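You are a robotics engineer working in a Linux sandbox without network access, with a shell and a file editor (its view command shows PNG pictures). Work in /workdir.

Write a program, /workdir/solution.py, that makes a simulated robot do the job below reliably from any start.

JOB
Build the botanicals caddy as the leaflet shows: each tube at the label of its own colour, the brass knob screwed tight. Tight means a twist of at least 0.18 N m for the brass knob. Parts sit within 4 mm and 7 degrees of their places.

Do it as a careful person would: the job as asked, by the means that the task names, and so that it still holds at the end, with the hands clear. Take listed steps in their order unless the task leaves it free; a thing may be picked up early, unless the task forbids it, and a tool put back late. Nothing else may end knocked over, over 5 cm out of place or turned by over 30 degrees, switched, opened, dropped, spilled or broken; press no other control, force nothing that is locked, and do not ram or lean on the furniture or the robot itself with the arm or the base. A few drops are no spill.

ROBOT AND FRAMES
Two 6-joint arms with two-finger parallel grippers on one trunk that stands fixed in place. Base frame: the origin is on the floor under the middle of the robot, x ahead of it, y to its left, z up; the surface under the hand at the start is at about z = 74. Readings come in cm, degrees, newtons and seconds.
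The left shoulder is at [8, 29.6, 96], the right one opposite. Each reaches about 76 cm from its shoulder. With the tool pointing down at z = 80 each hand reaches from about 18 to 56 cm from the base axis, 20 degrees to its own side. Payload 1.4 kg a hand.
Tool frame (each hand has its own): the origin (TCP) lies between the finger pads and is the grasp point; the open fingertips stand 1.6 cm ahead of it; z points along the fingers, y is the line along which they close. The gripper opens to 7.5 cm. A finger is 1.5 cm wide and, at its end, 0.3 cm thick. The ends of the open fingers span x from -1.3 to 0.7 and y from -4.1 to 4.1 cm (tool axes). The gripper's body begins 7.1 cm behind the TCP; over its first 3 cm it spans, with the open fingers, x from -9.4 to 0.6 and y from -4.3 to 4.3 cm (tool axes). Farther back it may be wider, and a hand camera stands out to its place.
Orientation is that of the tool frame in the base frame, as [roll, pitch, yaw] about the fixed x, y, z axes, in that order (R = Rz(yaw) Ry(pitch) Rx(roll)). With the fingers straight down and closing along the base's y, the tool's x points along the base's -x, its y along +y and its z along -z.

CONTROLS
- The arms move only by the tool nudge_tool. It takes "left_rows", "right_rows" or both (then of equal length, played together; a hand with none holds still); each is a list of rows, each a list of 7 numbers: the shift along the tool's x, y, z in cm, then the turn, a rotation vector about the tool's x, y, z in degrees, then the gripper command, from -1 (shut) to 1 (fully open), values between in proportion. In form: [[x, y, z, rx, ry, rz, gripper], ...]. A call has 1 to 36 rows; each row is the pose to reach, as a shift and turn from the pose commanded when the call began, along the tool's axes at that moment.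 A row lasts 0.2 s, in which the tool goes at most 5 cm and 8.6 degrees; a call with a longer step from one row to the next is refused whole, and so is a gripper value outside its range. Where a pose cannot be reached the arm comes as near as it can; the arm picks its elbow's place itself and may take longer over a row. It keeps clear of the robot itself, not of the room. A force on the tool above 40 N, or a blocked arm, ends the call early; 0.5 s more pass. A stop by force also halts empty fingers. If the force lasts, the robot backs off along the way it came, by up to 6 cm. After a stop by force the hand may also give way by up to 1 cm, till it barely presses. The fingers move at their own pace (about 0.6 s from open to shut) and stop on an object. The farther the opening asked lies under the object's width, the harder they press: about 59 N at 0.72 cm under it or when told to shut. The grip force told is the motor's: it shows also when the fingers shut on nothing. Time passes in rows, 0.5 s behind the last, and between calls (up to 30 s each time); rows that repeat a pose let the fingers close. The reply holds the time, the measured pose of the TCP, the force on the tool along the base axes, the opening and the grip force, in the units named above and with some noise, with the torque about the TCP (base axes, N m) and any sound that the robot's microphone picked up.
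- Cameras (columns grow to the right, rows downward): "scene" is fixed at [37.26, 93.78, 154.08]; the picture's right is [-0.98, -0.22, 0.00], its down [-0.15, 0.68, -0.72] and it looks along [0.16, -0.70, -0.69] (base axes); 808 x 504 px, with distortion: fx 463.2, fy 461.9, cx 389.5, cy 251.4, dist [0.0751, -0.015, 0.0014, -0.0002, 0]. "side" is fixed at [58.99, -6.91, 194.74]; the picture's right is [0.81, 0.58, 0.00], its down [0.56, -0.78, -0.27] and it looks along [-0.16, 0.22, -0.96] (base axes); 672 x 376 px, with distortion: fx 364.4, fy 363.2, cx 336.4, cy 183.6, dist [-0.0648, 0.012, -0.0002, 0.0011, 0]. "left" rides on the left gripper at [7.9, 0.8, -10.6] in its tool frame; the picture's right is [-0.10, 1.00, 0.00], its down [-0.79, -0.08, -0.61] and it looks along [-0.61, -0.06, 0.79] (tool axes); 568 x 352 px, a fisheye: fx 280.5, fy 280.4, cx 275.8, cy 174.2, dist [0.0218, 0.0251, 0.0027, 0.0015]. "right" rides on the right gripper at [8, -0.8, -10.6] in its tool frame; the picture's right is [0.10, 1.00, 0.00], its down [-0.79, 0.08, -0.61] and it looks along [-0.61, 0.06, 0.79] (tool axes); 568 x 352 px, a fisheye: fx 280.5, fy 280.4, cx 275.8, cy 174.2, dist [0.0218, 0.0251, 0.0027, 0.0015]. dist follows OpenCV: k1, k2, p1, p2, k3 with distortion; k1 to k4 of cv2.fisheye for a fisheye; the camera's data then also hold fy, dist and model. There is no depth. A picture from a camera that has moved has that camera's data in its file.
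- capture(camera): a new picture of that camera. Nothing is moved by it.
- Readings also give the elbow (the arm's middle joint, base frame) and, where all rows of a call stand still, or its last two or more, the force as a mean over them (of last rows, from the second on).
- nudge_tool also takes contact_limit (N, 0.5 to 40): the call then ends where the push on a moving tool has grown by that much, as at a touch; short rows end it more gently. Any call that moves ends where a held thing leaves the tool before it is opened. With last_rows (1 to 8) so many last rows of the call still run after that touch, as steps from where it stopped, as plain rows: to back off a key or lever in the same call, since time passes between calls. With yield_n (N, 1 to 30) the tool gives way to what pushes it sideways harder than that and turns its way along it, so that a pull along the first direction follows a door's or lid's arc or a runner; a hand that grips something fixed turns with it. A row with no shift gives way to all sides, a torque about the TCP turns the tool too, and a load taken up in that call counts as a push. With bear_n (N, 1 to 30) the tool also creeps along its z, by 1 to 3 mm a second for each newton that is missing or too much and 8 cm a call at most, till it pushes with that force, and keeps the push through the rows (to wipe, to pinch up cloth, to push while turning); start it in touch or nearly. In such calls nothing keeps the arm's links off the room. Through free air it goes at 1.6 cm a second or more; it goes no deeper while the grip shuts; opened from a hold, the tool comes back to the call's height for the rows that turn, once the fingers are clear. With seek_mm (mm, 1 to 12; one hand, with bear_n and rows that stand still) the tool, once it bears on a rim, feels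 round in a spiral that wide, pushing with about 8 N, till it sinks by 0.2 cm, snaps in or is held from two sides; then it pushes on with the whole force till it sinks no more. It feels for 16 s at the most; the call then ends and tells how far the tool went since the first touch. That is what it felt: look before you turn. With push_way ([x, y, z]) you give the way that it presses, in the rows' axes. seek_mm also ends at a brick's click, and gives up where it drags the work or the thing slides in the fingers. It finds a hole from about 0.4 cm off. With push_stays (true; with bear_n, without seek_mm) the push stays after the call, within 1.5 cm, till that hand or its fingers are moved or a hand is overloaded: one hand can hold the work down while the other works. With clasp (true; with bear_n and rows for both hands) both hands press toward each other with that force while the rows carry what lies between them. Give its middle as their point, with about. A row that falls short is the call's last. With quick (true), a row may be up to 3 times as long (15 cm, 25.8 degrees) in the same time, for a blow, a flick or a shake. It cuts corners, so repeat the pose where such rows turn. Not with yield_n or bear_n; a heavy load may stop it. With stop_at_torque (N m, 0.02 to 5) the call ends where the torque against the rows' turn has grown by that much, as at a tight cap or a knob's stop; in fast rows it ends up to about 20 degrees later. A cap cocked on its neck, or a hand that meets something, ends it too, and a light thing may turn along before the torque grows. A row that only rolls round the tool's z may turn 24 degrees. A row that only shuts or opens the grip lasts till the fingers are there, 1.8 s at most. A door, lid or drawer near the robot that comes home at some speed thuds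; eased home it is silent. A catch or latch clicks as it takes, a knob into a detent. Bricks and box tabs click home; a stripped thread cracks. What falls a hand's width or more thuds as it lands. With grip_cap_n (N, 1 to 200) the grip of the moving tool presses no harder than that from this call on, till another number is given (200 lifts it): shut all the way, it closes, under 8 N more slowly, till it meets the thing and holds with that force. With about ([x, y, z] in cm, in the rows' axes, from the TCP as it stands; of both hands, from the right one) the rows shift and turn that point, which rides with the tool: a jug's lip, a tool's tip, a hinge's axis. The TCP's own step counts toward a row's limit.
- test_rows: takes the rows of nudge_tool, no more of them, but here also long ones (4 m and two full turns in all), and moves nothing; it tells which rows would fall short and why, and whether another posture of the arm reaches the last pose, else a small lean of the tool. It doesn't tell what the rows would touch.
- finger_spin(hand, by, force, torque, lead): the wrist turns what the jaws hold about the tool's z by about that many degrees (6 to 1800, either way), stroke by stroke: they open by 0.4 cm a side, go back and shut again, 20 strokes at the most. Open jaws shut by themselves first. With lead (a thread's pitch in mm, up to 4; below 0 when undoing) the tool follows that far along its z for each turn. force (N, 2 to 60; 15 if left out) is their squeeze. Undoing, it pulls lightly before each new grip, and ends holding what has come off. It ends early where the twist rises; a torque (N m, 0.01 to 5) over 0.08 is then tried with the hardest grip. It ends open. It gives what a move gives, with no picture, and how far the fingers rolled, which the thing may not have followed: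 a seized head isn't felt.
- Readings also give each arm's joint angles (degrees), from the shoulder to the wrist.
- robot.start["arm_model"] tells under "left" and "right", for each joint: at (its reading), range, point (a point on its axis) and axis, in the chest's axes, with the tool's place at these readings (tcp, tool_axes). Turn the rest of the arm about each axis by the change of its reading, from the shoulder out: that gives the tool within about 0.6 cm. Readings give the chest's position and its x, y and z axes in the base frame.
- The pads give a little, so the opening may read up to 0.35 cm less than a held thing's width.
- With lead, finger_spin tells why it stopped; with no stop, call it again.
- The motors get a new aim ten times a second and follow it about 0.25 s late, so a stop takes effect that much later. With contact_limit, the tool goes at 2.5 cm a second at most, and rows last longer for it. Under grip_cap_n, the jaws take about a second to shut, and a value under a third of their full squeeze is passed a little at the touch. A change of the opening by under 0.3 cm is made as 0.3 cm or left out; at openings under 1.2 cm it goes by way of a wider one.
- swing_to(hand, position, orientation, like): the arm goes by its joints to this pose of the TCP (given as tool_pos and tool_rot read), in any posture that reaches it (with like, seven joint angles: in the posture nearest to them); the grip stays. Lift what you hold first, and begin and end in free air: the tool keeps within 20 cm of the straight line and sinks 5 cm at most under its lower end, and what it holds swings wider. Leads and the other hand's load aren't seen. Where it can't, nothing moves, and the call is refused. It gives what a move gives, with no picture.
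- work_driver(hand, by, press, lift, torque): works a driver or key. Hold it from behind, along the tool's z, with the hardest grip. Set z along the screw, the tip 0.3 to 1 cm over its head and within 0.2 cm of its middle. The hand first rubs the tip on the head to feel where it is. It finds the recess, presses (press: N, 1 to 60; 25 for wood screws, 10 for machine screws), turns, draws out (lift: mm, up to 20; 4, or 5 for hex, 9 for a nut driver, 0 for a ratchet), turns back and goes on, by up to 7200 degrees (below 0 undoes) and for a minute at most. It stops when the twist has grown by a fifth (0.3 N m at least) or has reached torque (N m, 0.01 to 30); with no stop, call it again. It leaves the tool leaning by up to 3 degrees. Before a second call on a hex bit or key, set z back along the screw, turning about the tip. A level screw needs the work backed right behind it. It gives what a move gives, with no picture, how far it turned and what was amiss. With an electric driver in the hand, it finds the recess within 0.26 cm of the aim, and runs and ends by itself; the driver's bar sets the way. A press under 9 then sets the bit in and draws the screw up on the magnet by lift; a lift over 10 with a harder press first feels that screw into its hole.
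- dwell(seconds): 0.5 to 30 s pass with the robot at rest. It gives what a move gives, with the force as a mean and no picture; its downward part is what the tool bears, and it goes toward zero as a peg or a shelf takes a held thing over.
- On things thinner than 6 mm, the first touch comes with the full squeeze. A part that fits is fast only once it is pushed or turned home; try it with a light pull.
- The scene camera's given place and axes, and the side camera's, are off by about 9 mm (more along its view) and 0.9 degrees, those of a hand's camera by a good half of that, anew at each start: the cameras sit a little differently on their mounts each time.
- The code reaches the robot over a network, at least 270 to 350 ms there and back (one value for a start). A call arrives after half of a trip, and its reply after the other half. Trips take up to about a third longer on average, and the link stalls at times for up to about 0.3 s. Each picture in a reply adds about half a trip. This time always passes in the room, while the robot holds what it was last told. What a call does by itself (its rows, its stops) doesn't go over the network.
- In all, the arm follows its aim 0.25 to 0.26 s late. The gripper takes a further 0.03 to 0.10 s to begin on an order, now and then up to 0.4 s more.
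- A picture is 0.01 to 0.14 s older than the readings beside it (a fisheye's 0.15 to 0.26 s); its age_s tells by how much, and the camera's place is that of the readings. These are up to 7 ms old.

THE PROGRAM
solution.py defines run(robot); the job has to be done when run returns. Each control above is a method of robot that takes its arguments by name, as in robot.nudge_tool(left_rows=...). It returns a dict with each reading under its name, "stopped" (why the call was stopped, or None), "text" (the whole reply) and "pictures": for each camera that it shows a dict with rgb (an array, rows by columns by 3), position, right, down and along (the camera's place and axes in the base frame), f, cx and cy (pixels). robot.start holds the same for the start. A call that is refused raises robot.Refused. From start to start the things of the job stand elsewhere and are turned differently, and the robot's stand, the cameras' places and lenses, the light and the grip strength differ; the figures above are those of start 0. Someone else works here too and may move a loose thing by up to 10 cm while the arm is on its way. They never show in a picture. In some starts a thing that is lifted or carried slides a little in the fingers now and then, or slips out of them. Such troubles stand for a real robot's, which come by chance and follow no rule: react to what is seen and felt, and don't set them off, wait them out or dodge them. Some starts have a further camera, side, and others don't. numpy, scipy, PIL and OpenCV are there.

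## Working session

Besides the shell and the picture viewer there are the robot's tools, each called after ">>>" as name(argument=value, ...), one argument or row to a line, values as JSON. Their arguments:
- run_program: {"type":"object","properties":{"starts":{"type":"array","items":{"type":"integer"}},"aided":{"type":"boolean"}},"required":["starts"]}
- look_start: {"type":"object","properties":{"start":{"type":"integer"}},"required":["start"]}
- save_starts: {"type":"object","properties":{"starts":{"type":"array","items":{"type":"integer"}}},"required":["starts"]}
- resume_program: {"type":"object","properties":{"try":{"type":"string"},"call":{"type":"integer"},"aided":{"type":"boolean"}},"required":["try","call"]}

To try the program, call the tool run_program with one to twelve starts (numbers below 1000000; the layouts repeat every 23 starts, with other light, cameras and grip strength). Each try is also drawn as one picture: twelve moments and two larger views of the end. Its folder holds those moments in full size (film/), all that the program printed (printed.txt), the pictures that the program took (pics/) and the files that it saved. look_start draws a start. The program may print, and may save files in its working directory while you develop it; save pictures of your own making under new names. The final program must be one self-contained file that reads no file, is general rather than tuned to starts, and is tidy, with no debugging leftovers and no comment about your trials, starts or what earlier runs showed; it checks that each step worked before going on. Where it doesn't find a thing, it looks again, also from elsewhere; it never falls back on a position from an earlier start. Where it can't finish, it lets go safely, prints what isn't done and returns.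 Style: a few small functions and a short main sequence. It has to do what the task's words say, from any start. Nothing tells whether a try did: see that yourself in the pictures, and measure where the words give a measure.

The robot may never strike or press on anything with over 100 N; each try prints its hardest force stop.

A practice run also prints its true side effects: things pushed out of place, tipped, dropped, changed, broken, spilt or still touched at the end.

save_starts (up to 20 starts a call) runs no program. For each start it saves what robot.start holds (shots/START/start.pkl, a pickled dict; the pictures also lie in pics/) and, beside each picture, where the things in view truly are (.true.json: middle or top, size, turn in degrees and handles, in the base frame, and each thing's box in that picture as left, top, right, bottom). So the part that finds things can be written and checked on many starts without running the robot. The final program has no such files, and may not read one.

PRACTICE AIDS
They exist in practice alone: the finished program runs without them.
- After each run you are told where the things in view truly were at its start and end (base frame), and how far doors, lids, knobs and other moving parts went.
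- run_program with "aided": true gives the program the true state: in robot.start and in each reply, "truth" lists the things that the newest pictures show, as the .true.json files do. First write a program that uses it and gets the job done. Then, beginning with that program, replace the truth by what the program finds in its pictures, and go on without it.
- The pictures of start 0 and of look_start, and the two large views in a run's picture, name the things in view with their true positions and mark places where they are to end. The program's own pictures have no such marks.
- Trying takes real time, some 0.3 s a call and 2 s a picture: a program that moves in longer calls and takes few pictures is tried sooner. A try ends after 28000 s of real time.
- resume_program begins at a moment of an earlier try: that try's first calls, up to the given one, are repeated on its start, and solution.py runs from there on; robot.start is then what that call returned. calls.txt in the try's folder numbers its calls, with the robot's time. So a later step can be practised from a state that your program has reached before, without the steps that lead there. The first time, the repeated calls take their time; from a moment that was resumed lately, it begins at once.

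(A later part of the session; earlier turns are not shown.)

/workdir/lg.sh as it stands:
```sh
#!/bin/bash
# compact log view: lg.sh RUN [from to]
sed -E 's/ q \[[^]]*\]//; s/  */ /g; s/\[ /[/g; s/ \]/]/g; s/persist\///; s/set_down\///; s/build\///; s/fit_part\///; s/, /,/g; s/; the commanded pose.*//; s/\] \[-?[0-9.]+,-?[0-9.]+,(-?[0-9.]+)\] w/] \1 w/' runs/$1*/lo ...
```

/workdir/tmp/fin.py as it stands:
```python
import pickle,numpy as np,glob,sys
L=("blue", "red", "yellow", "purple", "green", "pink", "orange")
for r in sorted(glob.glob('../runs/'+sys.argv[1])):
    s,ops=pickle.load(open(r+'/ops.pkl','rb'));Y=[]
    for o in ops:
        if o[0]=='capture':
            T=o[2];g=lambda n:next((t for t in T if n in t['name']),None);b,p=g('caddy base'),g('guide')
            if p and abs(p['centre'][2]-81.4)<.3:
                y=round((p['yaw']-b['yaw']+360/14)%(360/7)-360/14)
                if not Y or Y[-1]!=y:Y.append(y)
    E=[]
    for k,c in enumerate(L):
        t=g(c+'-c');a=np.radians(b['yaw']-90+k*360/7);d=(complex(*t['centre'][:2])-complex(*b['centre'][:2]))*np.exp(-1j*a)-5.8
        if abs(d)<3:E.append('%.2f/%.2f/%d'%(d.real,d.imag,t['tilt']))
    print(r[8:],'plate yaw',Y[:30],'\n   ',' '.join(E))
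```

View /workdir/tmp/a.png

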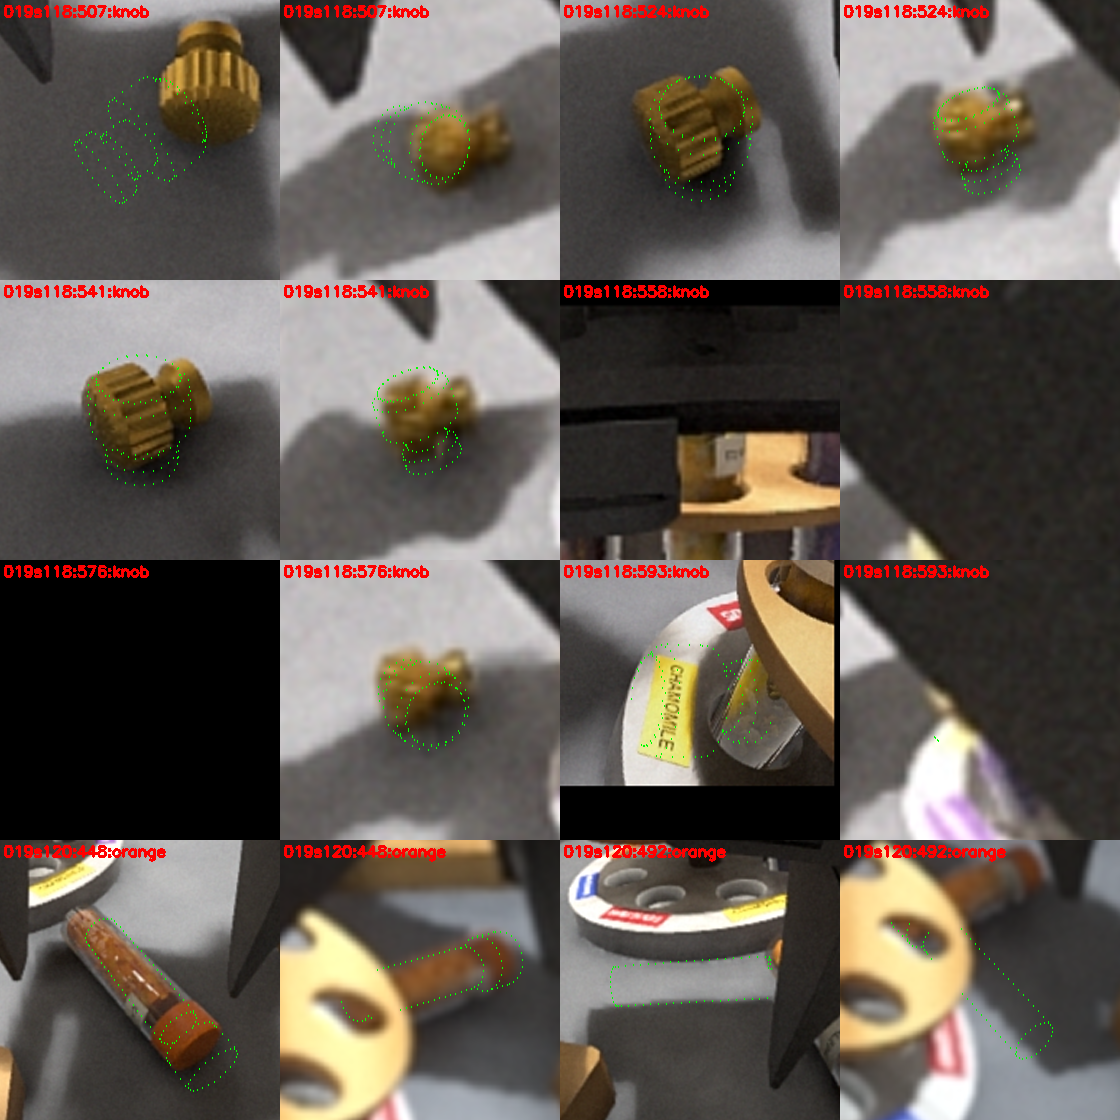

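```bash
cd /workdir; for f in runs/0{0,1}*/log.txt; do case $f in runs/019*|runs/017*) continue;; esac; grep -H -B1 -iE '!!.*(left the|leaves|slip|lost|thud|no longer)' $f | sed -E 's/ q \[[^]]*\]//; s/  */ /g' | cut -c1-230; done; ./lg.sh 019_start137 | grep -E 'INJECT|TROUBLE|find|PLAN|LOST|!!|take/grip|let_go/grip' | awk '$1>95 && $1<900' | cut -c1-140; cd tmp; python3 fin.py '019*137'
```

```text
runs/010_start56/log.txt- 64 150.4 l build/fit_part/persist/set_down/travel 25 [51.5 22. 89.3] miss [-11.55 24.92 -3.45] F [-0.7, 0.3, -2.7] [0.04, -0.07, 0.0] w 0.0
runs/010_start56/log.txt: 64 150.4 !! stopped in row 6 (left hand): the held thing left the tool; the commanded pose is now the measured one ['stopped in row 6 (left hand): the held thing left the tool; the commanded pose is now t
runs/010_start62/log.txt- 395 799.7 l build/fit_part/persist/survey/go_lookout/travel 24 [32.2 25. 97.4] miss [ 4.52 -6.77 -0.42] F [-0.1, -1.3, -1.9] [0.0, -0.07, 0.07] w 0.0
runs/010_start62/log.txt: 395 799.7 !! stopped in row 17 (left hand): the held thing left the tool; the commanded pose is now the measured one ['heard: thud', 'stopped in row 17 (left hand): the held thing left the tool; the comma
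runs/010_start68/log.txt- 467 1069.0 l build/persist/tighten/stroke 23 [52.4 -5.7 89.7] miss [-1.18 -0.6 -0.39] F [0.0, -0.7, 0.5] [0.03, 0.04, 0.03] w 0.0
runs/010_start68/log.txt: 467 1069.0 !! stopped in row 12 (left hand): the held thing left the tool; the commanded pose is now the measured one ['stopped in row 12 (left hand): the held thing left the tool; the commanded pose is n
--
runs/010_start68/log.txt- 478 1093.5 l build/persist/tighten/stroke 23 [53.6 -2.5 88.3] miss [-0.2 2.45 -1.34] F [0.2, 0.3, 0.0] [0.01, 0.02, 0.01] w 0.0
runs/010_start68/log.txt: 478 1093.5 !! stopped in row 21 (left hand): the held thing left the tool; the commanded pose is now the measured one ['stopped in row 21 (left hand): the held thing left the tool; the commanded pose is n
--
runs/010_start68/log.txt- 482 1105.9 l build/persist/tighten/stroke 23 [51.9 -5.8 88.6] miss [-1.55 -0.71 -1.59] F [0.4, -0.3, -0.6] [-0.02, 0.0, -0.02] w 0.0
runs/010_start68/log.txt: 482 1105.9 !! stopped in row 10 (left hand): the held thing left the tool; the commanded pose is now the measured one ['stopped in row 10 (left hand): the held thing left the tool; the commanded pose is n
--
runs/010_start68/log.txt- 486 1117.5 l build/persist/tighten/stroke 23 [52.9 -3.1 88.1] miss [-0.83 1.94 -1.9 ] F [1.4, -0.1, 0.4] [0.07, 0.05, -0.01] w 0.0
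runs/010_start68/log.txt: 486 1117.5 !! stopped in row 16 (left hand): the held thing left the tool; the commanded pose is now the measured one ['stopped in row 16 (left hand): the held thing left the tool; the commanded pose is n
--
runs/010_start68/log.txt- 491 1130.6 l build/persist/tighten/stroke 23 [52. -5.9 88.9] miss [-1.5 -0.72 -1.31] F [-0.9, -0.4, -0.3] [0.1, 0.06, 0.05] w 0.0
runs/010_start68/log.txt: 491 1130.6 !! stopped in row 9 (left hand): the held thing left the tool; the commanded pose is now the measured one ['stopped in row 9 (left hand): the held thing left the tool; the commanded pose is now
--
runs/010_start68/log.txt- 495 1140.6 l build/persist/tighten/stroke 23 [52.4 -6.2 89.3] miss [-1.06 -1.03 -0.92] F [0.4, 0.3, -0.6] [-0.03, 0.06, -0.03] w 0.0
runs/010_start68/log.txt: 495 1140.6 !! stopped in row 10 (left hand): the held thing left the tool; the commanded pose is now the measured one ['stopped in row 10 (left hand): the held thing left the tool; the commanded pose is n
--
runs/010_start68/log.txt- 499 1150.1 l build/persist/tighten/stroke 23 [52. -5.2 88.5] miss [-1.51 -0.1 -1.62] F [0.6, -2.0, 0.6] [0.06, 0.04, 0.1] w 0.0
runs/010_start68/log.txt: 499 1150.1 !! stopped in row 10 (left hand): the held thing left the tool; the commanded pose is now the measured one ['stopped in row 10 (left hand): the held thing left the tool; the commanded pose is n
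--
runs/010_start68/log.txt- 503 1159.9 l build/persist/tighten/stroke 23 [52.3 -6.2 89.6] miss [-1.14 -1.04 -0.59] F [0.1, -1.5, -0.5] [0.05, 0.05, 0.07] w 0.0
runs/010_start68/log.txt: 503 1159.9 !! stopped in row 8 (left hand): the held thing left the tool; the commanded pose is now the measured one ['stopped in row 8 (left hand): the held thing left the tool; the commanded pose is now
runs/011_start70/log.txt- 89 198.3 l build/set_down/travel 24 [62. 20.9 94.2] miss [14.94 16.15 0.17] F [2.1, -1.1, -0.1] [0.0, 0.0, 0.04] w 0.0
runs/011_start70/log.txt: 89 198.3 !! None ['heard: thud']
--
runs/011_start70/log.txt- 158 364.8 r build/set_down/travel 21 [ 52.7 -2.9 100.5] miss [-0.01 -4.36 0.26] F [-4.4, -2.8, -2.2] [0.02, -0.06, -0.03] w 0.0
runs/011_start70/log.txt: 158 364.8 !! None ['heard: thud']
--
runs/011_start70/log.txt- 190 436.5 l build/go_lookout/travel 22 [27.8 31.9 97.5] miss [0.04 0.03 0.08] F [0.6, -2.0, -1.2] [0.02, -0.04, -0.04] w 7.5
runs/011_start70/log.txt: 190 436.5 !! None ['heard: thud']
runs/011_start76/log.txt- 97 219.6 l build/set_down/travel 30 [43.9 40.8 94. ] miss [-8.21 36.81 -0.27] F [1.7, 1.3, -0.2] [0.01, -0.02, -0.01] w 0.0
runs/011_start76/log.txt: 97 219.6 !! None ['heard: thud']
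runs/011_start82/log.txt- 104 223.8 l build/set_down/travel 29 [65.3 33.7 94.4] miss [12.73 28.34 0.65] F [5.2, 0.6, 0.3] [0.01, 0.02, 0.03] w 0.0
runs/011_start82/log.txt: 104 223.8 !! None ['heard: thud']
runs/012_start114/log.txt- 63 151.1 l build/fit_part/persist/pick_up/move 9 [52.8 17.8 79.4] miss [0.08 0.02 0.23] F [0.4, -1.1, -3.1] [0.0, -0.03, 0.0] w 0.0
runs/012_start114/log.txt: 63 151.1 !! stopped in row 9 (left hand): the held thing left the tool; the commanded pose is now the measured one ['stopped in row 9 (left hand): the held thing left the tool; the commanded pose is now 
 100 192.9 l stack_rod/let_go/grip 1 [54.6 -4.8 82.7] F [-0.1,-0.9,1.5] -0.01 w 3.49
 104 196.3 PLAN left sleeve cost 8.5 tilt 40
 114 217.9 l stack_rod/fetch/pick_up/take/grip 1 [27.4 24.8 77.2] F [-1.5,-0.2,0.3] 0.01 w 2.14
 135 252.5 l stack_rod/let_go/grip 1 [54.6 -4.9 85.8] F [-2.2,1.6,0.3] -0.02 w 3.44
 140 261.9 PLAN right green tube cost 1.6 tilt 40
 148 277.8 r fill_wells/fetch/pick_up/take/grip 1 [33.1 -13.5 84.5] F [-1.6,-0.7,2.8] -0.01 w 2.5
 170 315.5 r fill_wells/let_go/grip 1 [59.4 -2.3 84.8] F [2.9,1.7,-0.8] -0.05 w 3.6
 174 318.9 PLAN right purple tube cost 1.6 tilt 45
 182 336.5 r fill_wells/fetch/pick_up/take/grip 1 [46.6 -27.8 84.7] F [-1.0,0.6,2.3] -0.05 w 2.48
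 205 374.5 r fill_wells/let_go/grip 1 [60. -7.5 85.] F [-4.8,-1.5,-0.4] 0.0 w 3.58
 209 377.9 PLAN right pink tube cost 1.8 tilt 40
 217 395.2 r fill_wells/fetch/pick_up/take/grip 1 [37.2 -29.7 84.6] F [-0.3,-0.5,0.4] 0.0 w 2.5
 218 397.8 INJECTED DROP pink tube 12 28
 219 402.6 TROUBLE the pink tube is not in the fingers
 219 402.6 !! injected ['heard: thud']
 227 414.6 find pink tube at [44.92 -17.47 75.7] tilt 91.6 | err [0.28 -0.08 0.39] tt 90
 233 435.3 find pink tube at [44.96 -17.6 75.37] tilt 90.9 | err [0.33 -0.21 0.06] tt 90
 234 452.5 PLAN right pink tube cost inf 
 235 457.5 PLAN left pink tube cost inf 
 235 457.5 PLAN right pink tube cost 71.2 tilt 115
 243 471.6 r fill_wells/fetch/pick_up/take/grip 1 [46.7 -13.7 76.] F [0.8,-0.8,1.0] -0.02 w 2.52
 248 489.1 r fill_wells/park/let_go/grip 1 [35.9 -1.3 76.] F [1.2,0.8,1.5] 0.05 w 3.58
 249 491.3 TROUBLE the pink tube needs another grasp
 262 515.4 find pink tube at [33.13 2.13 75.3] tilt 90.7 | err [-0.16 -0.22 -0.01] tt 90
 263 533.5 PLAN right pink tube cost 32.8 tilt 55
 270 551.1 !! stopped in row 16 (right hand): the arm was blocked (hand on something outside)
 270 551.1 TROUBLE the hand doesn't get to the pink tube
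 271 556.3 !! None ['stops so far: 1']
 272 563.3 !! None ['stops so far: 1']
 278 574.8 !! None ['stops so far: 1']
 283 576.1 find pink tube at [33.19 2.31 75.13] tilt 89.0 | err [-0.09 -0.02 -0.18] tt 90
 284 597.7 !! None ['stops so far: 1']
 284 597.7 PLAN right pink tube cost 34.3 tilt 70
 285 604.5 !! None ['stops so far: 1']
 288 608.8 !! None ['stops so far: 1']
 291 613.4 !! None ['stops so far: 1']
 292 614.6 !! None ['stops so far: 1']
 293 615.7 !! None ['stops so far: 1']
 294 617.5 TROUBLE the pink tube is not in the fingers
 294 617.5 r fill_wells/fetch/pick_up/take/grip 1 [35.9 -1.2 78.2] F [0.2,-0.7,2.5] 0.02 w 0.0
 294 617.5 !! None ['stops so far: 1']
 295 618.9 !! None ['stops so far: 1']
 296 624.1 !! None ['stops so far: 1']
 297 630.7 !! None ['stops so far: 1']
 302 631.9 find pink tube at [32.91 1.97 75.42] tilt 91.0 | err [-0.07 -0.15 0.11] tt 90
 303 653.4 !! None ['stops so far: 1']
 308 654.7 find pink tube at [32.87 2.03 75.31] tilt 90.3 | err [-0.1 -0.1 -0.] tt 90
 309 673.1 !! None ['stops so far: 1']
 309 673.1 PLAN right pink tube cost 36.4 tilt 70
 310 680.1 !! None ['stops so far: 1']
 313 684.4 !! None ['stops so far: 1']
 316 689.0 !! None ['stops so far: 1']
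 317 690.1 !! None ['stops so far: 1']
 318 691.3 !! None ['stops so far: 1']
 319 692.5 r fill_wells/fetch/pick_up/take/grip 1 [35.6 -1.5 77.1] F [-0.9,-1.1,1.0] 0.06 w 2.39
 319 692.5 !! None ['stops so far: 1']
 320 695.1 !! None ['stops so far: 1']
 322 704.0 !! None ['stops so far: 1','stops so far: 1']
 326 711.0 !! None ['stops so far: 1']
 330 716.5 !! None ['stops so far: 1']
 331 717.6 !! None ['stops so far: 1']
 332 722.4 !! None ['stops so far: 1']
 336 726.9 !! None ['stops so far: 1']
 337 728.7 !! None ['stops so far: 1']
 341 733.8 !! None ['stops so far: 1']
 342 735.0 !! None ['stops so far: 1']
 343 736.1 !! None ['stops so far: 1']
 344 737.3 !! None ['stops so far: 1']
 345 738.5 !! None ['stops so far: 1']
 346 743.0 !! None ['stops so far: 1']
 350 747.4 !! None ['stops so far: 1']
 351 749.2 !! None ['stops so far: 1']
 355 754.5 !! None ['stops so far: 1']
 356 755.8 !! None ['stops so far: 1']
 357 757.0 !! None ['stops so far: 1']
 358 758.2 !! None ['stops so far: 1']
 359 759.3 !! None ['stops so far: 1']
 360 763.9 !! None ['stops so far: 1']
 364 768.3 !! None ['stops so far: 1']
 365 770.1 !! None ['stops so far: 1']
 369 775.7 !! None ['stops so far: 1']
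 370 776.9 !! None ['stops so far: 1']
 371 778.1 !! None ['stops so far: 1']
 372 779.3 !! None ['stops so far: 1']
 373 780.4 !! None ['stops so far: 1']
 374 785.0 !! None ['stops so far: 1']
 378 789.4 !! None ['stops so far: 1']
 379 791.1 !! None ['stops so far: 1']
 383 796.4 !! None ['stops so far: 1']
 384 797.6 !! None ['stops so far: 1']
 385 798.8 !! None ['stops so far: 1']
 386 799.9 !! None ['stops so far: 1']
 387 801.1 !! None ['stops so far: 1']
 388 805.3 !! None ['stops so far: 1']
 392 809.8 !! None ['stops so far: 1']
 393 811.6 !! None ['stops so far: 1']
 397 816.9 !! None ['stops so far: 1']
 398 818.0 !! None ['stops so far: 1']
 399 819.2 !! None ['stops so far: 1']
 400 820.4 !! None ['stops so far: 1']
 401 821.6 !! None ['stops so far: 1']
 402 826.4 !! None ['stops so far: 1']
 406 830.7 !! None ['stops so far: 1']
 407 832.5 !! None ['stops so far: 1']
 411 837.9 !! None ['stops so far: 1']
 412 839.1 !! None ['stops so far: 1']
 413 840.3 !! None ['stops so far: 1']
 414 841.4 !! None ['stops so far: 1']
 415 842.6 !! None ['stops so far: 1']
 416 847.2 !! None ['stops so far: 1']
 420 851.5 !! None ['stops so far: 1']
 421 853.3 !! None ['stops so far: 1']
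 425 858.3 !! None ['stops so far: 1']
 426 859.5 !! None ['stops so far: 1']
 427 860.7 !! None ['stops so far: 1']
 428 861.9 !! None ['stops so far: 1']
 429 863.0 !! None ['stops so far: 1']
 430 867.0 !! None ['stops so far: 1']
 434 871.4 !! None ['stops so far: 1']
 434 871.4 TROUBLE the pink tube doesn't go in
 435 876.5 !! None ['stops so far: 1']
 436 882.7 !! None ['stops so far: 1']
 442 893.3 !! None ['stops so far: 1']
 443 899.1 !! None ['stops so far: 1']
 447 906.3 !! None ['stops so far: 1']
 451 911.5 !! None ['stops so far: 1']
 452 912.6 !! None ['stops so far: 1']
 453 913.8 !! None ['stops so far: 1']
 454 915.0 !! None ['stops so far: 1']
 455 916.2 !! None ['stops so far: 1']
 456 920.7 !! None ['stops so far: 1']
 460 925.4 !! None ['stops so far: 1']
 461 927.3 !! None ['stops so far: 1']
 465 933.3 !! None ['stops so far: 1']
 466 934.4 !! None ['stops so far: 1']
 467 935.6 !! None ['stops so far: 1']
 468 936.8 !! None ['stops so far: 1']
 469 938.0 !! None ['stops so far: 1']
 470 942.5 !! None ['stops so far: 1']
 474 946.9 !! None ['stops so far: 1']
 475 948.9 !! None ['stops so far: 1']
 479 954.8 !! None ['stops so far: 1']
 480 956.0 !! None ['stops so far: 1']
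 481 957.2 !! None ['stops so far: 1']
 482 958.4 !! None ['stops so far: 1']
 483 959.6 !! None ['stops so far: 1']
 484 963.9 !! None ['stops so far: 1']
 488 968.3 !! None ['stops so far: 1']
 489 970.2 !! None ['stops so far: 1']
 493 975.8 !! None ['stops so far: 1']
 494 980.3 !! None ['stops so far: 1']
 498 984.8 !! None ['stops so far: 1']
 499 986.9 !! None ['stops so far: 1']
 503 992.5 !! None ['stops so far: 1']
 504 993.7 !! None ['stops so far: 1']
 505 994.8 !! None ['stops so far: 1']
 506 996.0 !! None ['stops so far: 1']
 507 997.2 !! None ['stops so far: 1']
 508 1001.6 !! None ['stops so far: 1']
 512 1005.9 !! None ['stops so far: 1']
 513 1007.9 !! None ['stops so far: 1']
 517 1013.6 !! None ['stops so far: 1']
 518 1014.8 !! None ['stops so far: 1']
 519 1016.0 !! None ['stops so far: 1']
 520 1017.1 !! None ['stops so far: 1']
 521 1018.3 !! None ['stops so far: 1']
 522 1022.7 !! None ['stops so far: 1']
 526 1027.1 !! None ['stops so far: 1']
 527 1029.1 !! None ['stops so far: 1']
 531 1034.8 !! None ['stops so far: 1']
 532 1036.0 !! None ['stops so far: 1']
 533 1037.1 !! None ['stops so far: 1']
 534 1038.3 !! None ['stops so far: 1']
 535 1039.5 !! None ['stops so far: 1']
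 536 1043.9 !! None ['stops so far: 1']
 540 1048.2 !! None ['stops so far: 1']
 541 1050.2 !! None ['stops so far: 1']
 545 1055.9 !! None ['stops so far: 1']
 546 1057.1 !! None ['stops so far: 1']
 547 1058.3 !! None ['stops so far: 1']
 548 1059.4 !! None ['stops so far: 1']
 549 1060.6 !! None ['stops so far: 1']
 550 1065.0 !! None ['stops so far: 1']
 554 1069.4 !! None ['stops so far: 1']
 554 1069.4 TROUBLE the pink tube doesn't go in
 555 1074.5 !! None ['stops so far: 1']
 556 1080.7 !! None ['stops so far: 1']
 562 1091.5 !! None ['stops so far: 1']
 563 1096.6 !! None ['right hand out of reach,approached as far as the arm can: row 21 (row 21: the arm would meet the other arm; short by 0
 563 1096.6 TROUBLE the right arm was stopped on its way
 564 1101.8 !! None ['stops so far: 1']
 565 1107.6 !! None ['stops so far: 1']
 571 1118.4 !! None ['stops so far: 1']
 572 1124.2 !! None ['stops so far: 1']
 576 1130.0 !! None ['stops so far: 1']
 580 1134.4 !! None ['stops so far: 1']
 581 1135.6 !! None ['stops so far: 1']
 582 1136.7 !! None ['stops so far: 1']
 583 1137.9 !! None ['stops so far: 1']
 584 1139.1 !! None ['stops so far: 1']
 585 1142.3 !! None ['stops so far: 1']
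 589 1147.1 !! None ['stops so far: 1']
 590 1148.9 !! None ['stops so far: 1']
 594 1153.4 !! None ['stops so far: 1']
 595 1154.6 !! None ['stops so far: 1']
 596 1155.8 !! None ['stops so far: 1']
 597 1157.0 !! None ['stops so far: 1']
 598 1158.1 !! None ['stops so far: 1']
 599 1160.7 !! None ['stops so far: 1']
 603 1167.4 !! None ['stops so far: 1']
 604 1168.6 !! None ['stops so far: 1']
 605 1169.8 !! None ['stops so far: 1']
 606 1170.9 !! None ['stops so far: 1']
 607 1172.1 !! None ['stops so far: 1']
 608 1175.1 !! None ['stops so far: 1']
 612 1179.2 !! None ['stops so far: 1']
 613 1180.3 r fill_wells/let_go/grip 1 [53.4 0.1 84.6] F [0.4,-0.6,-0.8] 0.03 w 3.56
 613 1180.3 !! None ['stops so far: 1']
 614 1182.5 !! None ['stops so far: 1']
 617 1183.8 PLAN right green tube cost 5.2 tilt 40
 618 1194.8 !! None ['stops so far: 1']
 620 1196.1 track green tube LOST 0 0 at [60.57 -4.24 79.74] tilt 22.2 | err [1.08 -2.31 -0.37] tt 0
 620 1196.1 TROUBLE the green tube is not where it should be
 621 1201.8 !! None ['stops so far: 1']
 622 1207.6 !! None ['stops so far: 1']
 627 1208.8 track green tube LOST 0 0 0 0 0 0 0 0 0 0 0 0 at [60.63 -4.21 79.74] tilt 22.1 | err [1.11 -2.18 -0.37] tt 0
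 627 1208.8 find green tube at [59.51 -2.06 79.98] tilt 0.3 | err [-0.01 -0.03 -0.12] tt 0
 628 1230.0 !! None ['stops so far: 1']
 628 1230.0 PLAN right purple tube cost 2.0 tilt 45
 629 1235.7 !! None ['stops so far: 1']
 631 1236.9 track purple tube LOST 0 0 at [58.94 -8.94 79.71] tilt 24.9 | err [-1.07 -1.81 -0.4] tt 0
 631 1236.9 TROUBLE the purple tube is not where it should be
 632 1242.6 !! None ['stops so far: 1']
 633 1248.2 !! None ['stops so far: 1']
 638 1249.5 track purple tube LOST 0 0 0 0 0 0 0 0 0 0 0 0 at [58.94 -8.93 79.72] tilt 24.7 | err [-1.06 -1.8 -0.39] tt 0
 638 1249.5 find purple tube at [59.92 -7.09 80.05] tilt 0.4 | err [-0.07 0.04 -0.06] tt 0
 639 1266.5 !! None ['stops so far: 1']
 639 1266.5 PLAN right yellow tube cost 0.2 tilt 30
 640 1270.2 !! None ['stops so far: 1']
 643 1274.4 !! None ['stops so far: 1']
 646 1278.2 !! None ['stops so far: 1']
 647 1279.3 !! None ['stops so far: 1']
 648 1280.5 r fill_wells/fetch/pick_up/take/grip 1 [34.3 -19. 84.5] F [-0.6,0.7,1.4] 0.02 w 2.47
 648 1280.5 !! None ['stops so far: 1']
 649 1283.1 !! None ['stops so far: 1']
 650 1288.5 !! None ['stops so far: 1']
 654 1295.9 !! None ['stops so far: 1']
 658 1300.8 !! None ['stops so far: 1']
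 659 1302.0 !! None ['stops so far: 1']
 660 1303.1 !! None ['stops so far: 1']
 661 1304.3 !! None ['stops so far: 1']
 662 1305.5 !! None ['stops so far: 1']
 663 1308.7 !! None ['stops so far: 1']
 667 1315.7 !! None ['stops so far: 1']
 668 1316.9 !! None ['stops so far: 1']
 669 1318.1 !! None ['stops so far: 1']
 670 1319.2 !! None ['stops so far: 1']
 671 1322.8 !! None ['stops so far: 1']
 675 1326.9 !! None ['stops so far: 1']
 676 1328.0 r fill_wells/let_go/grip 1 [55.6 -10.8 84.8] F [1.4,-0.4,-0.5] 0.07 w 3.56
 676 1328.0 !! None ['stops so far: 1']
 677 1330.2 !! None ['stops so far: 1']
 680 1331.5 PLAN right orange tube cost 0.4 tilt 35
 681 1338.6 !! None ['stops so far: 1']
 684 1342.5 !! None ['stops so far: 1']
 687 1346.1 !! None ['stops so far: 1']
 688 1347.3 !! None ['stops so far: 1']
 689 1348.5 r fill_wells/fetch/pick_up/take/grip 1 [48.9 -38.9 84.6] F [-2.2,0.0,2.2] 0.01 w 2.48
 689 1348.5 !! None ['stops so far: 1']
 690 1351.0 !! None ['stops so far: 1']
 691 1357.6 !! None ['stops so far: 1']
 695 1364.8 !! None ['stops so far: 1']
 699 1369.3 !! None ['stops so far: 1']
 700 1370.5 !! None ['stops so far: 1']
 701 1371.7 !! None ['stops so far: 1']
 702 1372.8 !! None ['stops so far: 1']
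 703 1374.1 !! None ['stops so far: 1']
 704 1377.3 !! None ['stops so far: 1']
 708 1382.2 !! None ['stops so far: 1']
 709 1383.8 !! None ['stops so far: 1']
 713 1388.3 !! None ['stops so far: 1']
 714 1389.4 !! None ['stops so far: 1']
 715 1390.6 !! None ['stops so far: 1']
 716 1391.8 !! None ['stops so far: 1']
 717 1393.0 !! None ['stops so far: 1']
 718 1395.7 !! None ['stops so far: 1']
 722 1400.7 !! None ['stops so far: 1']
 723 1402.4 !! None ['stops so far: 1']
 727 1407.0 !! None ['stops so far: 1']
 728 1408.2 !! None ['stops so far: 1']
 729 1409.3 !! None ['stops so far: 1']
 730 1412.5 !! None ['stops so far: 1']
 734 1417.4 !! None ['stops so far: 1']
 735 1419.0 !! None ['stops so far: 1']
 739 1423.6 !! None ['stops so far: 1']
 740 1424.8 !! None ['stops so far: 1']
 741 1426.0 !! None ['stops so far: 1']
 742 1427.1 !! None ['stops so far: 1']
 743 1428.3 !! None ['stops so far: 1']
 744 1431.3 !! None ['stops so far: 1']
 748 1435.9 !! None ['stops so far: 1']
 749 1437.5 !! None ['stops so far: 1']
 753 1442.2 !! None ['stops so far: 1']
 754 1443.3 !! None ['stops so far: 1']
 755 1446.9 !! None ['stops so far: 1']
 759 1451.6 !! None ['stops so far: 1']
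 760 1453.0 !! None ['stops so far: 1']
 764 1458.0 !! None ['stops so far: 1']
 765 1459.2 !! None ['stops so far: 1']
 766 1460.3 !! None ['stops so far: 1']
 767 1461.5 !! None ['stops so far: 1']
 768 1462.7 !! None ['stops so far: 1']
 769 1465.7 !! None ['stops so far: 1']
 773 1470.5 !! None ['stops so far: 1']
 774 1472.1 !! None ['stops so far: 1']
 778 1477.8 !! None ['stops so far: 1']
 779 1478.9 !! None ['stops so far: 1']
 780 1480.1 !! None ['stops so far: 1']
 781 1481.3 !! None ['stops so far: 1']
 782 1482.6 !! None ['stops so far: 1']
 783 1486.3 !! None ['stops so far: 1']
 787 1491.2 !! None ['stops so far: 1']
 788 1492.5 !! None ['stops so far: 1']
 792 1497.6 !! None ['stops so far: 1']
 793 1498.7 !! None ['stops so far: 1']
 794 1499.9 !! None ['stops so far: 1']
 795 1501.1 !! None ['stops so far: 1']
 796 1503.7 !! None ['stops so far: 1']
 800 1508.3 !! None ['stops so far: 1']
 800 1508.3 TROUBLE the orange tube doesn't go in
 801 1513.5 !! None ['stops so far: 1']
 802 1519.7 !! None ['stops so far: 1']
 808 1529.8 !! None ['stops so far: 1']
 809 1535.4 !! None ['stops so far: 1']
 813 1542.5 !! None ['stops so far: 1']
 817 1547.2 !! None ['stops so far: 1']
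 818 1548.4 !! None ['stops so far: 1']
 819 1549.6 !! None ['stops so far: 1']
 820 1552.4 !! None ['stops so far: 1']
 824 1557.1 !! None ['stops so far: 1']
 825 1558.6 !! None ['stops so far: 1']
 829 1563.1 !! None ['stops so far: 1']
 830 1564.3 !! None ['stops so far: 1']
 831 1565.5 !! None ['stops so far: 1']
 832 1566.6 !! None ['stops so far: 1']
 833 1567.8 !! None ['stops so far: 1']
 834 1570.8 !! None ['stops so far: 1']
 838 1575.4 !! None ['stops so far: 1']
 839 1577.0 !! None ['stops so far: 1']
 843 1581.2 !! None ['stops so far: 1']
 844 1582.4 !! None ['stops so far: 1']
 845 1583.6 !! None ['stops so far: 1']
 846 1584.7 !! None ['stops so far: 1']
 847 1585.9 !! None ['stops so far: 1']
 848 1588.9 !! None ['stops so far: 1']
 852 1593.5 !! None ['stops so far: 1']
 853 1595.1 !! None ['stops so far: 1']
 857 1599.7 !! None ['stops so far: 1']
 858 1600.9 !! None ['stops so far: 1']
 859 1602.1 !! None ['stops so far: 1']
 860 1603.2 !! None ['stops so far: 1']
 861 1604.4 !! None ['stops so far: 1']
 862 1607.6 !! None ['stops so far: 1']
 866 1612.2 !! None ['stops so far: 1']
 867 1614.0 !! None ['stops so far: 1']
 871 1618.4 !! None ['stops so far: 1']
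 872 1619.6 !! None ['stops so far: 1']
 873 1620.8 !! None ['stops so far: 1']
 874 1621.9 !! None ['stops so far: 1']
 875 1625.1 !! None ['stops so far: 1']
 879 1629.8 !! None ['stops so far: 1']
 880 1631.3 !! None ['stops so far: 1']
 884 1636.1 !! None ['stops so far: 1']
 885 1637.3 !! None ['stops so far: 1']
 886 1638.5 !! None ['stops so far: 1']
 887 1641.1 !! None ['stops so far: 1']
 891 1645.8 !! None ['stops so far: 1']
 892 1647.3 !! None ['stops so far: 1']
 896 1652.1 !! None ['stops so far: 1']
 897 1653.3 !! None ['stops so far: 1']
 898 1654.4 !! None ['stops so far: 1']
 899 1655.6 !! None ['stops so far: 1']
019_start137 plate yaw [0, 1, -10, -16, -17, 1, 7, 0, -8, -3, -9, -10, -12, -14, -15, -17, -14, -16, -17, -16, -17, -16, -17, -16, -15, -16, -17] 
    -0.17/-1.39/20 -0.07/-1.51/19 -0.04/-1.56/20 -0.23/-1.67/20
```

```bash
cd /workdir; ls; wc -l src/*.py; cat build.sh lg.sh; cat src/a_geometry.py src/b_model.py
```

```text
bak
build.sh
lg.sh
pics
runs
shots
solution.py
src
start0
tmp
  115 src/a_geometry.py
  149 src/b_model.py
  234 src/c_arm.py
  102 src/d_vision.py
  236 src/e_world.py
  428 src/f_job.py
  111 src/z_dev.py
 1375 total
#!/bin/bash
cd /workdir
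if [ "$1" = final ]; then cat src/[a-y]_*.py > solution.py; else cat src/[a-z]_*.py > solution.py; fi
python3 -c "import ast;ast.parse(open('solution.py').read())" && wc -l solution.py
#!/bin/bash
# compact log view: lg.sh RUN [from to]
sed -E 's/ q \[[^]]*\]//; s/  */ /g; s/\[ /[/g; s/ \]/]/g; s/persist\///; s/set_down\///; s/build\///; s/fit_part\///; s/, /,/g; s/; the commanded pose.*//; s/\] \[-?[0-9.]+,-?[0-9.]+,(-?[0-9.]+)\] w/] \1 w/' runs/$1*/log.txt | awk -v a=${2:-0} -v b=${3:-9999} '$1>=a && $1<=b' | cut -c1-170
"""Build the botanicals caddy: sleeve, guide plate, sleeve, seven tubes, brass knob.

One Kalman filter holds the errors of the arms, the cameras and the parts' places. It is fed
by fitting the parts' outlines to the pictures, and every move is aimed through it.
Lengths are in cm, angles in degrees, and poses are 4x4 matrices.
"""
from collections import namedtuple
from functools import cache

import cv2
import numpy as np
from numpy.linalg import inv, norm
from scipy.spatial import ConvexHull
from scipy.spatial.transform import Rotation

X, Y, Z = range(3)
TABLE = 74.0

# A part is a stack of drums (radius, bottom, top) on its own z axis, some with a ring of holes.
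# The drum numbered `painted` carries its colour; `grip` is the height at which it is held.
Shape = namedtuple("Shape", "drums hole painted grip")
BASE = Shape([(10.0, 0, 2.0), (0.4, 2.0, 14.2)], 1.45, 0, 4.0)
PLATE = Shape([(8.0, 0, 0.6), (1.25, 0.6, 2.4)], 1.45, 0, 2.2)
SLEEVE = Shape([(1.2, 0, 4.2)], 0, 0, 3.2)
TUBE = Shape([(1.0, 0.25, 7.9), (1.3, 8.9, 10.5)], 0, 1, 9.8)
KNOB = Shape([(1.2, 0, 0.55), (0.88, 0.85, 1.7), (1.6, 1.7, 3.1), (1.3, 3.4, 3.45)], 0, 2, 2.6)
LABELS = ("blue", "red", "yellow", "purple", "green", "pink", "orange")
SECTOR = 360 / len(LABELS)
RING = 5.8
WELLS = RING * np.exp(1j * np.radians(SECTOR * np.arange(len(LABELS))))
BASE_TOP, ROD_TOP = (drum[2] for drum in BASE.drums)
STACK = np.cumsum([BASE_TOP] + [shape.drums[-1][2] for shape in (SLEEVE, PLATE, SLEEVE)])
THREAD_START = ROD_TOP - 0.68
WELL_FLOOR = 0.85

# Ranges of hue, saturation and brightness, taking the table's grey as neutral and as 1.
COLOURS = {"marble": (-180, 180, 0.0, 0.2, 1.2, 9), "bamboo": (28, 62, 0.22, 0.66, 0.3, 9),
           "walnut": (8, 29, 0.2, 0.75, 0, 1.05), "brass": (36, 62, 0.3, 1, 0, 9),
           "blue": (-145, -115, 0.3, 1, 0, 9), "red": (-9, 9, 0.48, 1, 0, 9),
           "yellow": (42, 75, 0.5, 1, 0, 9), "purple": (-104, -65, 0.28, 1, 0, 9),
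           "green": (95, 150, 0.2, 1, 0, 9), "pink": (-55, -5, 0.15, 0.52, 0, 9),
           "orange": (16, 35, 0.58, 1, 0.5, 9), "grey": (-180, 180, 0.0, 0.2, 0, 9)}


class Trouble(Exception):
    """A step did not work."""


# ---------------------------------------------------------------- geometry

def shift(x=0.0, y=0.0, z=0.0):
    pose = np.eye(4)
    pose[:3, 3] = x, y, z
    return pose


def turn(axis, angle):
    pose, i, j = np.eye(4), (axis + 1) % 3, (axis + 2) % 3
    pose[i, i] = pose[j, j] = np.cos(np.radians(angle))
    pose[j, i] = np.sin(np.radians(angle))
    pose[i, j] = -pose[j, i]
    return pose


def to_pose(step):
    """The pose for six numbers: a shift and a rotation vector."""
    pose = shift(*step[:3])
    pose[:3, :3] = cv2.Rodrigues(np.radians(step[3:]))[0]
    return pose


def to_step(pose):
    return np.r_[pose[:3, 3], Rotation.from_matrix(pose[:3, :3]).as_rotvec(degrees=True)]


def carry(pose, points):
    return np.asarray(points) @ pose[:3, :3].T + pose[:3, 3]


def between(start, goal, pace):
    """Poses along the straight way to the goal; the first and last steps are short ones."""
    way, spin = goal[:3, 3] - start[:3, 3], to_step(inv(start) @ goal) * (0, 0, 0, 1, 1, 1)
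    count = int(max(norm(way) / pace, norm(spin) / 4.5)) + 1
    shares = np.r_[0.15, 1:count, count - 0.3, count] / count
    return [shift(*way * share) @ start @ to_pose(spin * share) for share in shares]


def bearing(vector):
    return np.degrees(np.arctan2(vector[Y], vector[X]))


def flat(points):
    """The first two coordinates as complex numbers."""
    return points[..., X] + 1j * points[..., Y]


def raised(spots, height):
    return np.stack([spots.real, spots.imag, np.zeros(spots.shape) + height], -1)


def circle(radius, height, centre=0j):
    """A level circle in short pieces, as rows of middle and extent."""
    count = int(16 + 7 * radius)
    spokes = np.exp(2j * np.pi * np.arange(count) / count)
    return np.c_[raised(centre + radius * spokes, height), raised(2j * np.pi * radius * spokes / count, 0)]


def line(start, end, spacing=0.4):
    """A straight line in short pieces, as rows of middle and extent."""
    way = np.subtract(end, start)
    count = int(norm(way) / spacing) + 1
    points = start + np.outer((np.arange(count) + 0.5) / count, way)
    return np.c_[points, np.tile(way / count, (count, 1))]


# ---------------------------------------------------------------- what is known

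SPINS = [turn(Z, SECTOR * step / 6) for step in range(6 * len(WELLS))]


class Belief:
    """Mean and covariance of all the small unknown errors."""

    def __init__(self):
        self.mean, self.cov = np.zeros(0), np.zeros((0, 0))

    def add(self, sigma):
        slot = len(self.mean) + np.arange(len(sigma))
        self.mean, self.cov = np.pad(self.mean, (0, len(slot))), np.pad(self.cov, (0, len(slot)))
        self.fade(slot, 0, sigma)
        return slot

    @property
    def state(self):
        return self.mean, self.cov

    @state.setter
    def state(self, state):
        self.mean, self.cov = state

    def fade(self, slot, keep, sigma):
        """Keep a share of these errors and add fresh doubt to them."""
        scale = np.ones(len(self.mean))
        scale[slot] = keep
        self.mean, self.cov = self.mean * scale, self.cov * np.outer(scale, scale)
        self.cov[slot, slot] += np.square(sigma)

    def mix(self, slot, matrix):
        """Replace these errors by sums of each other."""
        change = np.eye(len(self.mean))
        change[np.ix_(slot, slot)] = matrix
        self.mean, self.cov = change @ self.mean, change @ self.cov @ change.T


class Frame:
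    """A pose, free or riding on a parent, that is known up to an error in the belief."""
    freedom = np.ones(6)

    def __init__(self, belief, anchor=None, sigma=np.zeros(6), parent=None):
        self.belief, self.anchor, self.parent = belief, anchor, parent
        self.slot = belief.add(sigma)

    def put(self, anchor, sigma=np.zeros(6), parent=None):
        self.anchor, self.parent = anchor, parent
        self.belief.fade(self.slot, 0, self.freedom * sigma)

    def doubt(self, sigma):
        self.belief.fade(self.slot, 1, self.freedom * sigma)

    def slots(self):
        return np.r_[self.slot, self.parent.slots()] if self.parent else self.slot

    def pose(self, errors=None):
        errors = self.belief.mean if errors is None else errors
        own = self.anchor @ to_pose(errors[self.slot])
        return self.parent.pose(errors) @ own if self.parent else own


class Part(Frame):
    def __init__(self, belief, name, shape, colour):
        super().__init__(belief)
        self.name, self.shape, self.colour = name, shape, colour
        self.girth = next(2 * radius for radius, _, top in shape.drums if top > shape.grip)
        self.middle = np.array([0, 0, shape.drums[-1][2] / 2])
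        self.freedom = np.r_[np.ones(5), bool(shape.hole)]
        self.spins = SPINS[::6] if shape.hole else SPINS
        self.seat = self.mouths = self.last = None

    def assign(self, seat, *mouths):
        """Give the part its place on the base, and the parts and heights where it meets a rod or hole."""
        self.seat, self.mouths = seat, [(guide, height - seat[Z, 3]) for guide, height in mouths]

    def located(self):
        return self.anchor is not None and (self.parent or self).anchor is not None

    def lose(self):
        if self.located():
            self.last = self.pose()
        self.put(None)

    def renumber(self, wells):
        """Turn the part's axes on by so many wells, with all that is known about it."""
        change = turn(Z, SECTOR * wells)
        self.belief.mix(self.slot, np.kron(np.eye(2), change[:3, :3].T))
        self.anchor = self.anchor @ change

    def level(self, sigma):
        """A doubt along and about the base frame's axes, in the part's own."""
        return (np.reshape(sigma, (2, 3)) @ self.pose()[:3, :3] ** 2).ravel()

    def outline(self, eye):
        """The part's edges for an eye at this place, all in the part's own axes."""
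        edges = []
        for radius, bottom, top in self.shape.drums:
            edges += [circle(radius, bottom), circle(radius - 0.03, top)]
            graze = np.arccos(min(radius / abs(flat(eye)), 1))
            for spot in radius * np.exp(1j * (np.angle(flat(eye)) + np.array([graze, -graze]))):
                edges.append(line(raised(spot, bottom), raised(spot, top)))
        top = self.shape.drums[0][2]
        for well in WELLS if self.shape.hole else ():
            edges.append(circle(self.shape.hole, top - 0.1, well))
            if self.shape is PLATE:
                edges.append(circle(self.shape.hole, 0, well))
            else:
                label = raised(np.array([7.8 - 2.2j, 9.3 - 2.2j, 9.3 + 2.2j, 7.8 + 2.2j]) * well / RING, top)
                edges += [line(label[k - 1], label[k], 0.7) for k in range(4)]
        return np.vstack(edges)

    def hides(self, eye, points):
        """Which of the points lie behind this part."""
        local = inv(self.pose())
        points = carry(local, points)
        rays = carry(local, eye) - points + 1e-9
        start, way = flat(points), flat(rays)
        hidden = np.zeros(len(points), bool)
        for radius, bottom, top in self.shape.drums:
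            span = np.sort([(z - points[:, Z]) / rays[:, Z] for z in (bottom + 0.02, top - 0.11)], 0).clip(0, 1)
            hit = (span[1] > span[0]) & (abs(start + way * np.clip(-(start / way).real, *span)) < radius - 0.05)
            if radius > RING:
                ends = (start + way * span)[..., None]
                hit &= ~(abs(ends - WELLS) < self.shape.hole + 0.03).all(0).any(1)
            hidden |= hit
        return hidden

    def skin(self, pose=None):
        """Points all over the part, to keep the hands away from."""
        rings = [circle(radius, z)[:, :3] for outer, bottom, top in self.shape.drums
                 for radius in np.arange(outer, 0, -2.0)
                 for z in np.linspace(top, bottom, int((top - bottom) / 1.2) + 1)]
        return carry(self.pose() if pose is None else pose, np.vstack(rings)[::3])


class Fingers(Frame):
    """The fingers' edges, which tell how a hand's camera sits on its mount."""
    EDGES = ([(-0.644, 0, 1.4), (-1.266, 0, 0.7), (-1.876, 0, 0), (-2.834, 0, -1.5), (-4.158, 0, -3.5)],
             [(0.6, 0.239, 1.3), (0.6, 0.466, 0), (0.6, 0.699, -1.3), (0.6, 1.408, -3), (0.6, 2.076, -4.6)],
             [(0.449, 0.05, 1.6), (0.449, 0.25, 1.6)])

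    def outline(self, _eye):
        chains = [np.add(chain, (0, self.parent.width / 2, 0)) * (1, side, 1)
                  for chain in self.EDGES for side in (1, -1)]
        return np.vstack([line(a, b, 0.15) for chain in chains for a, b in zip(chain, chain[1:])])
```

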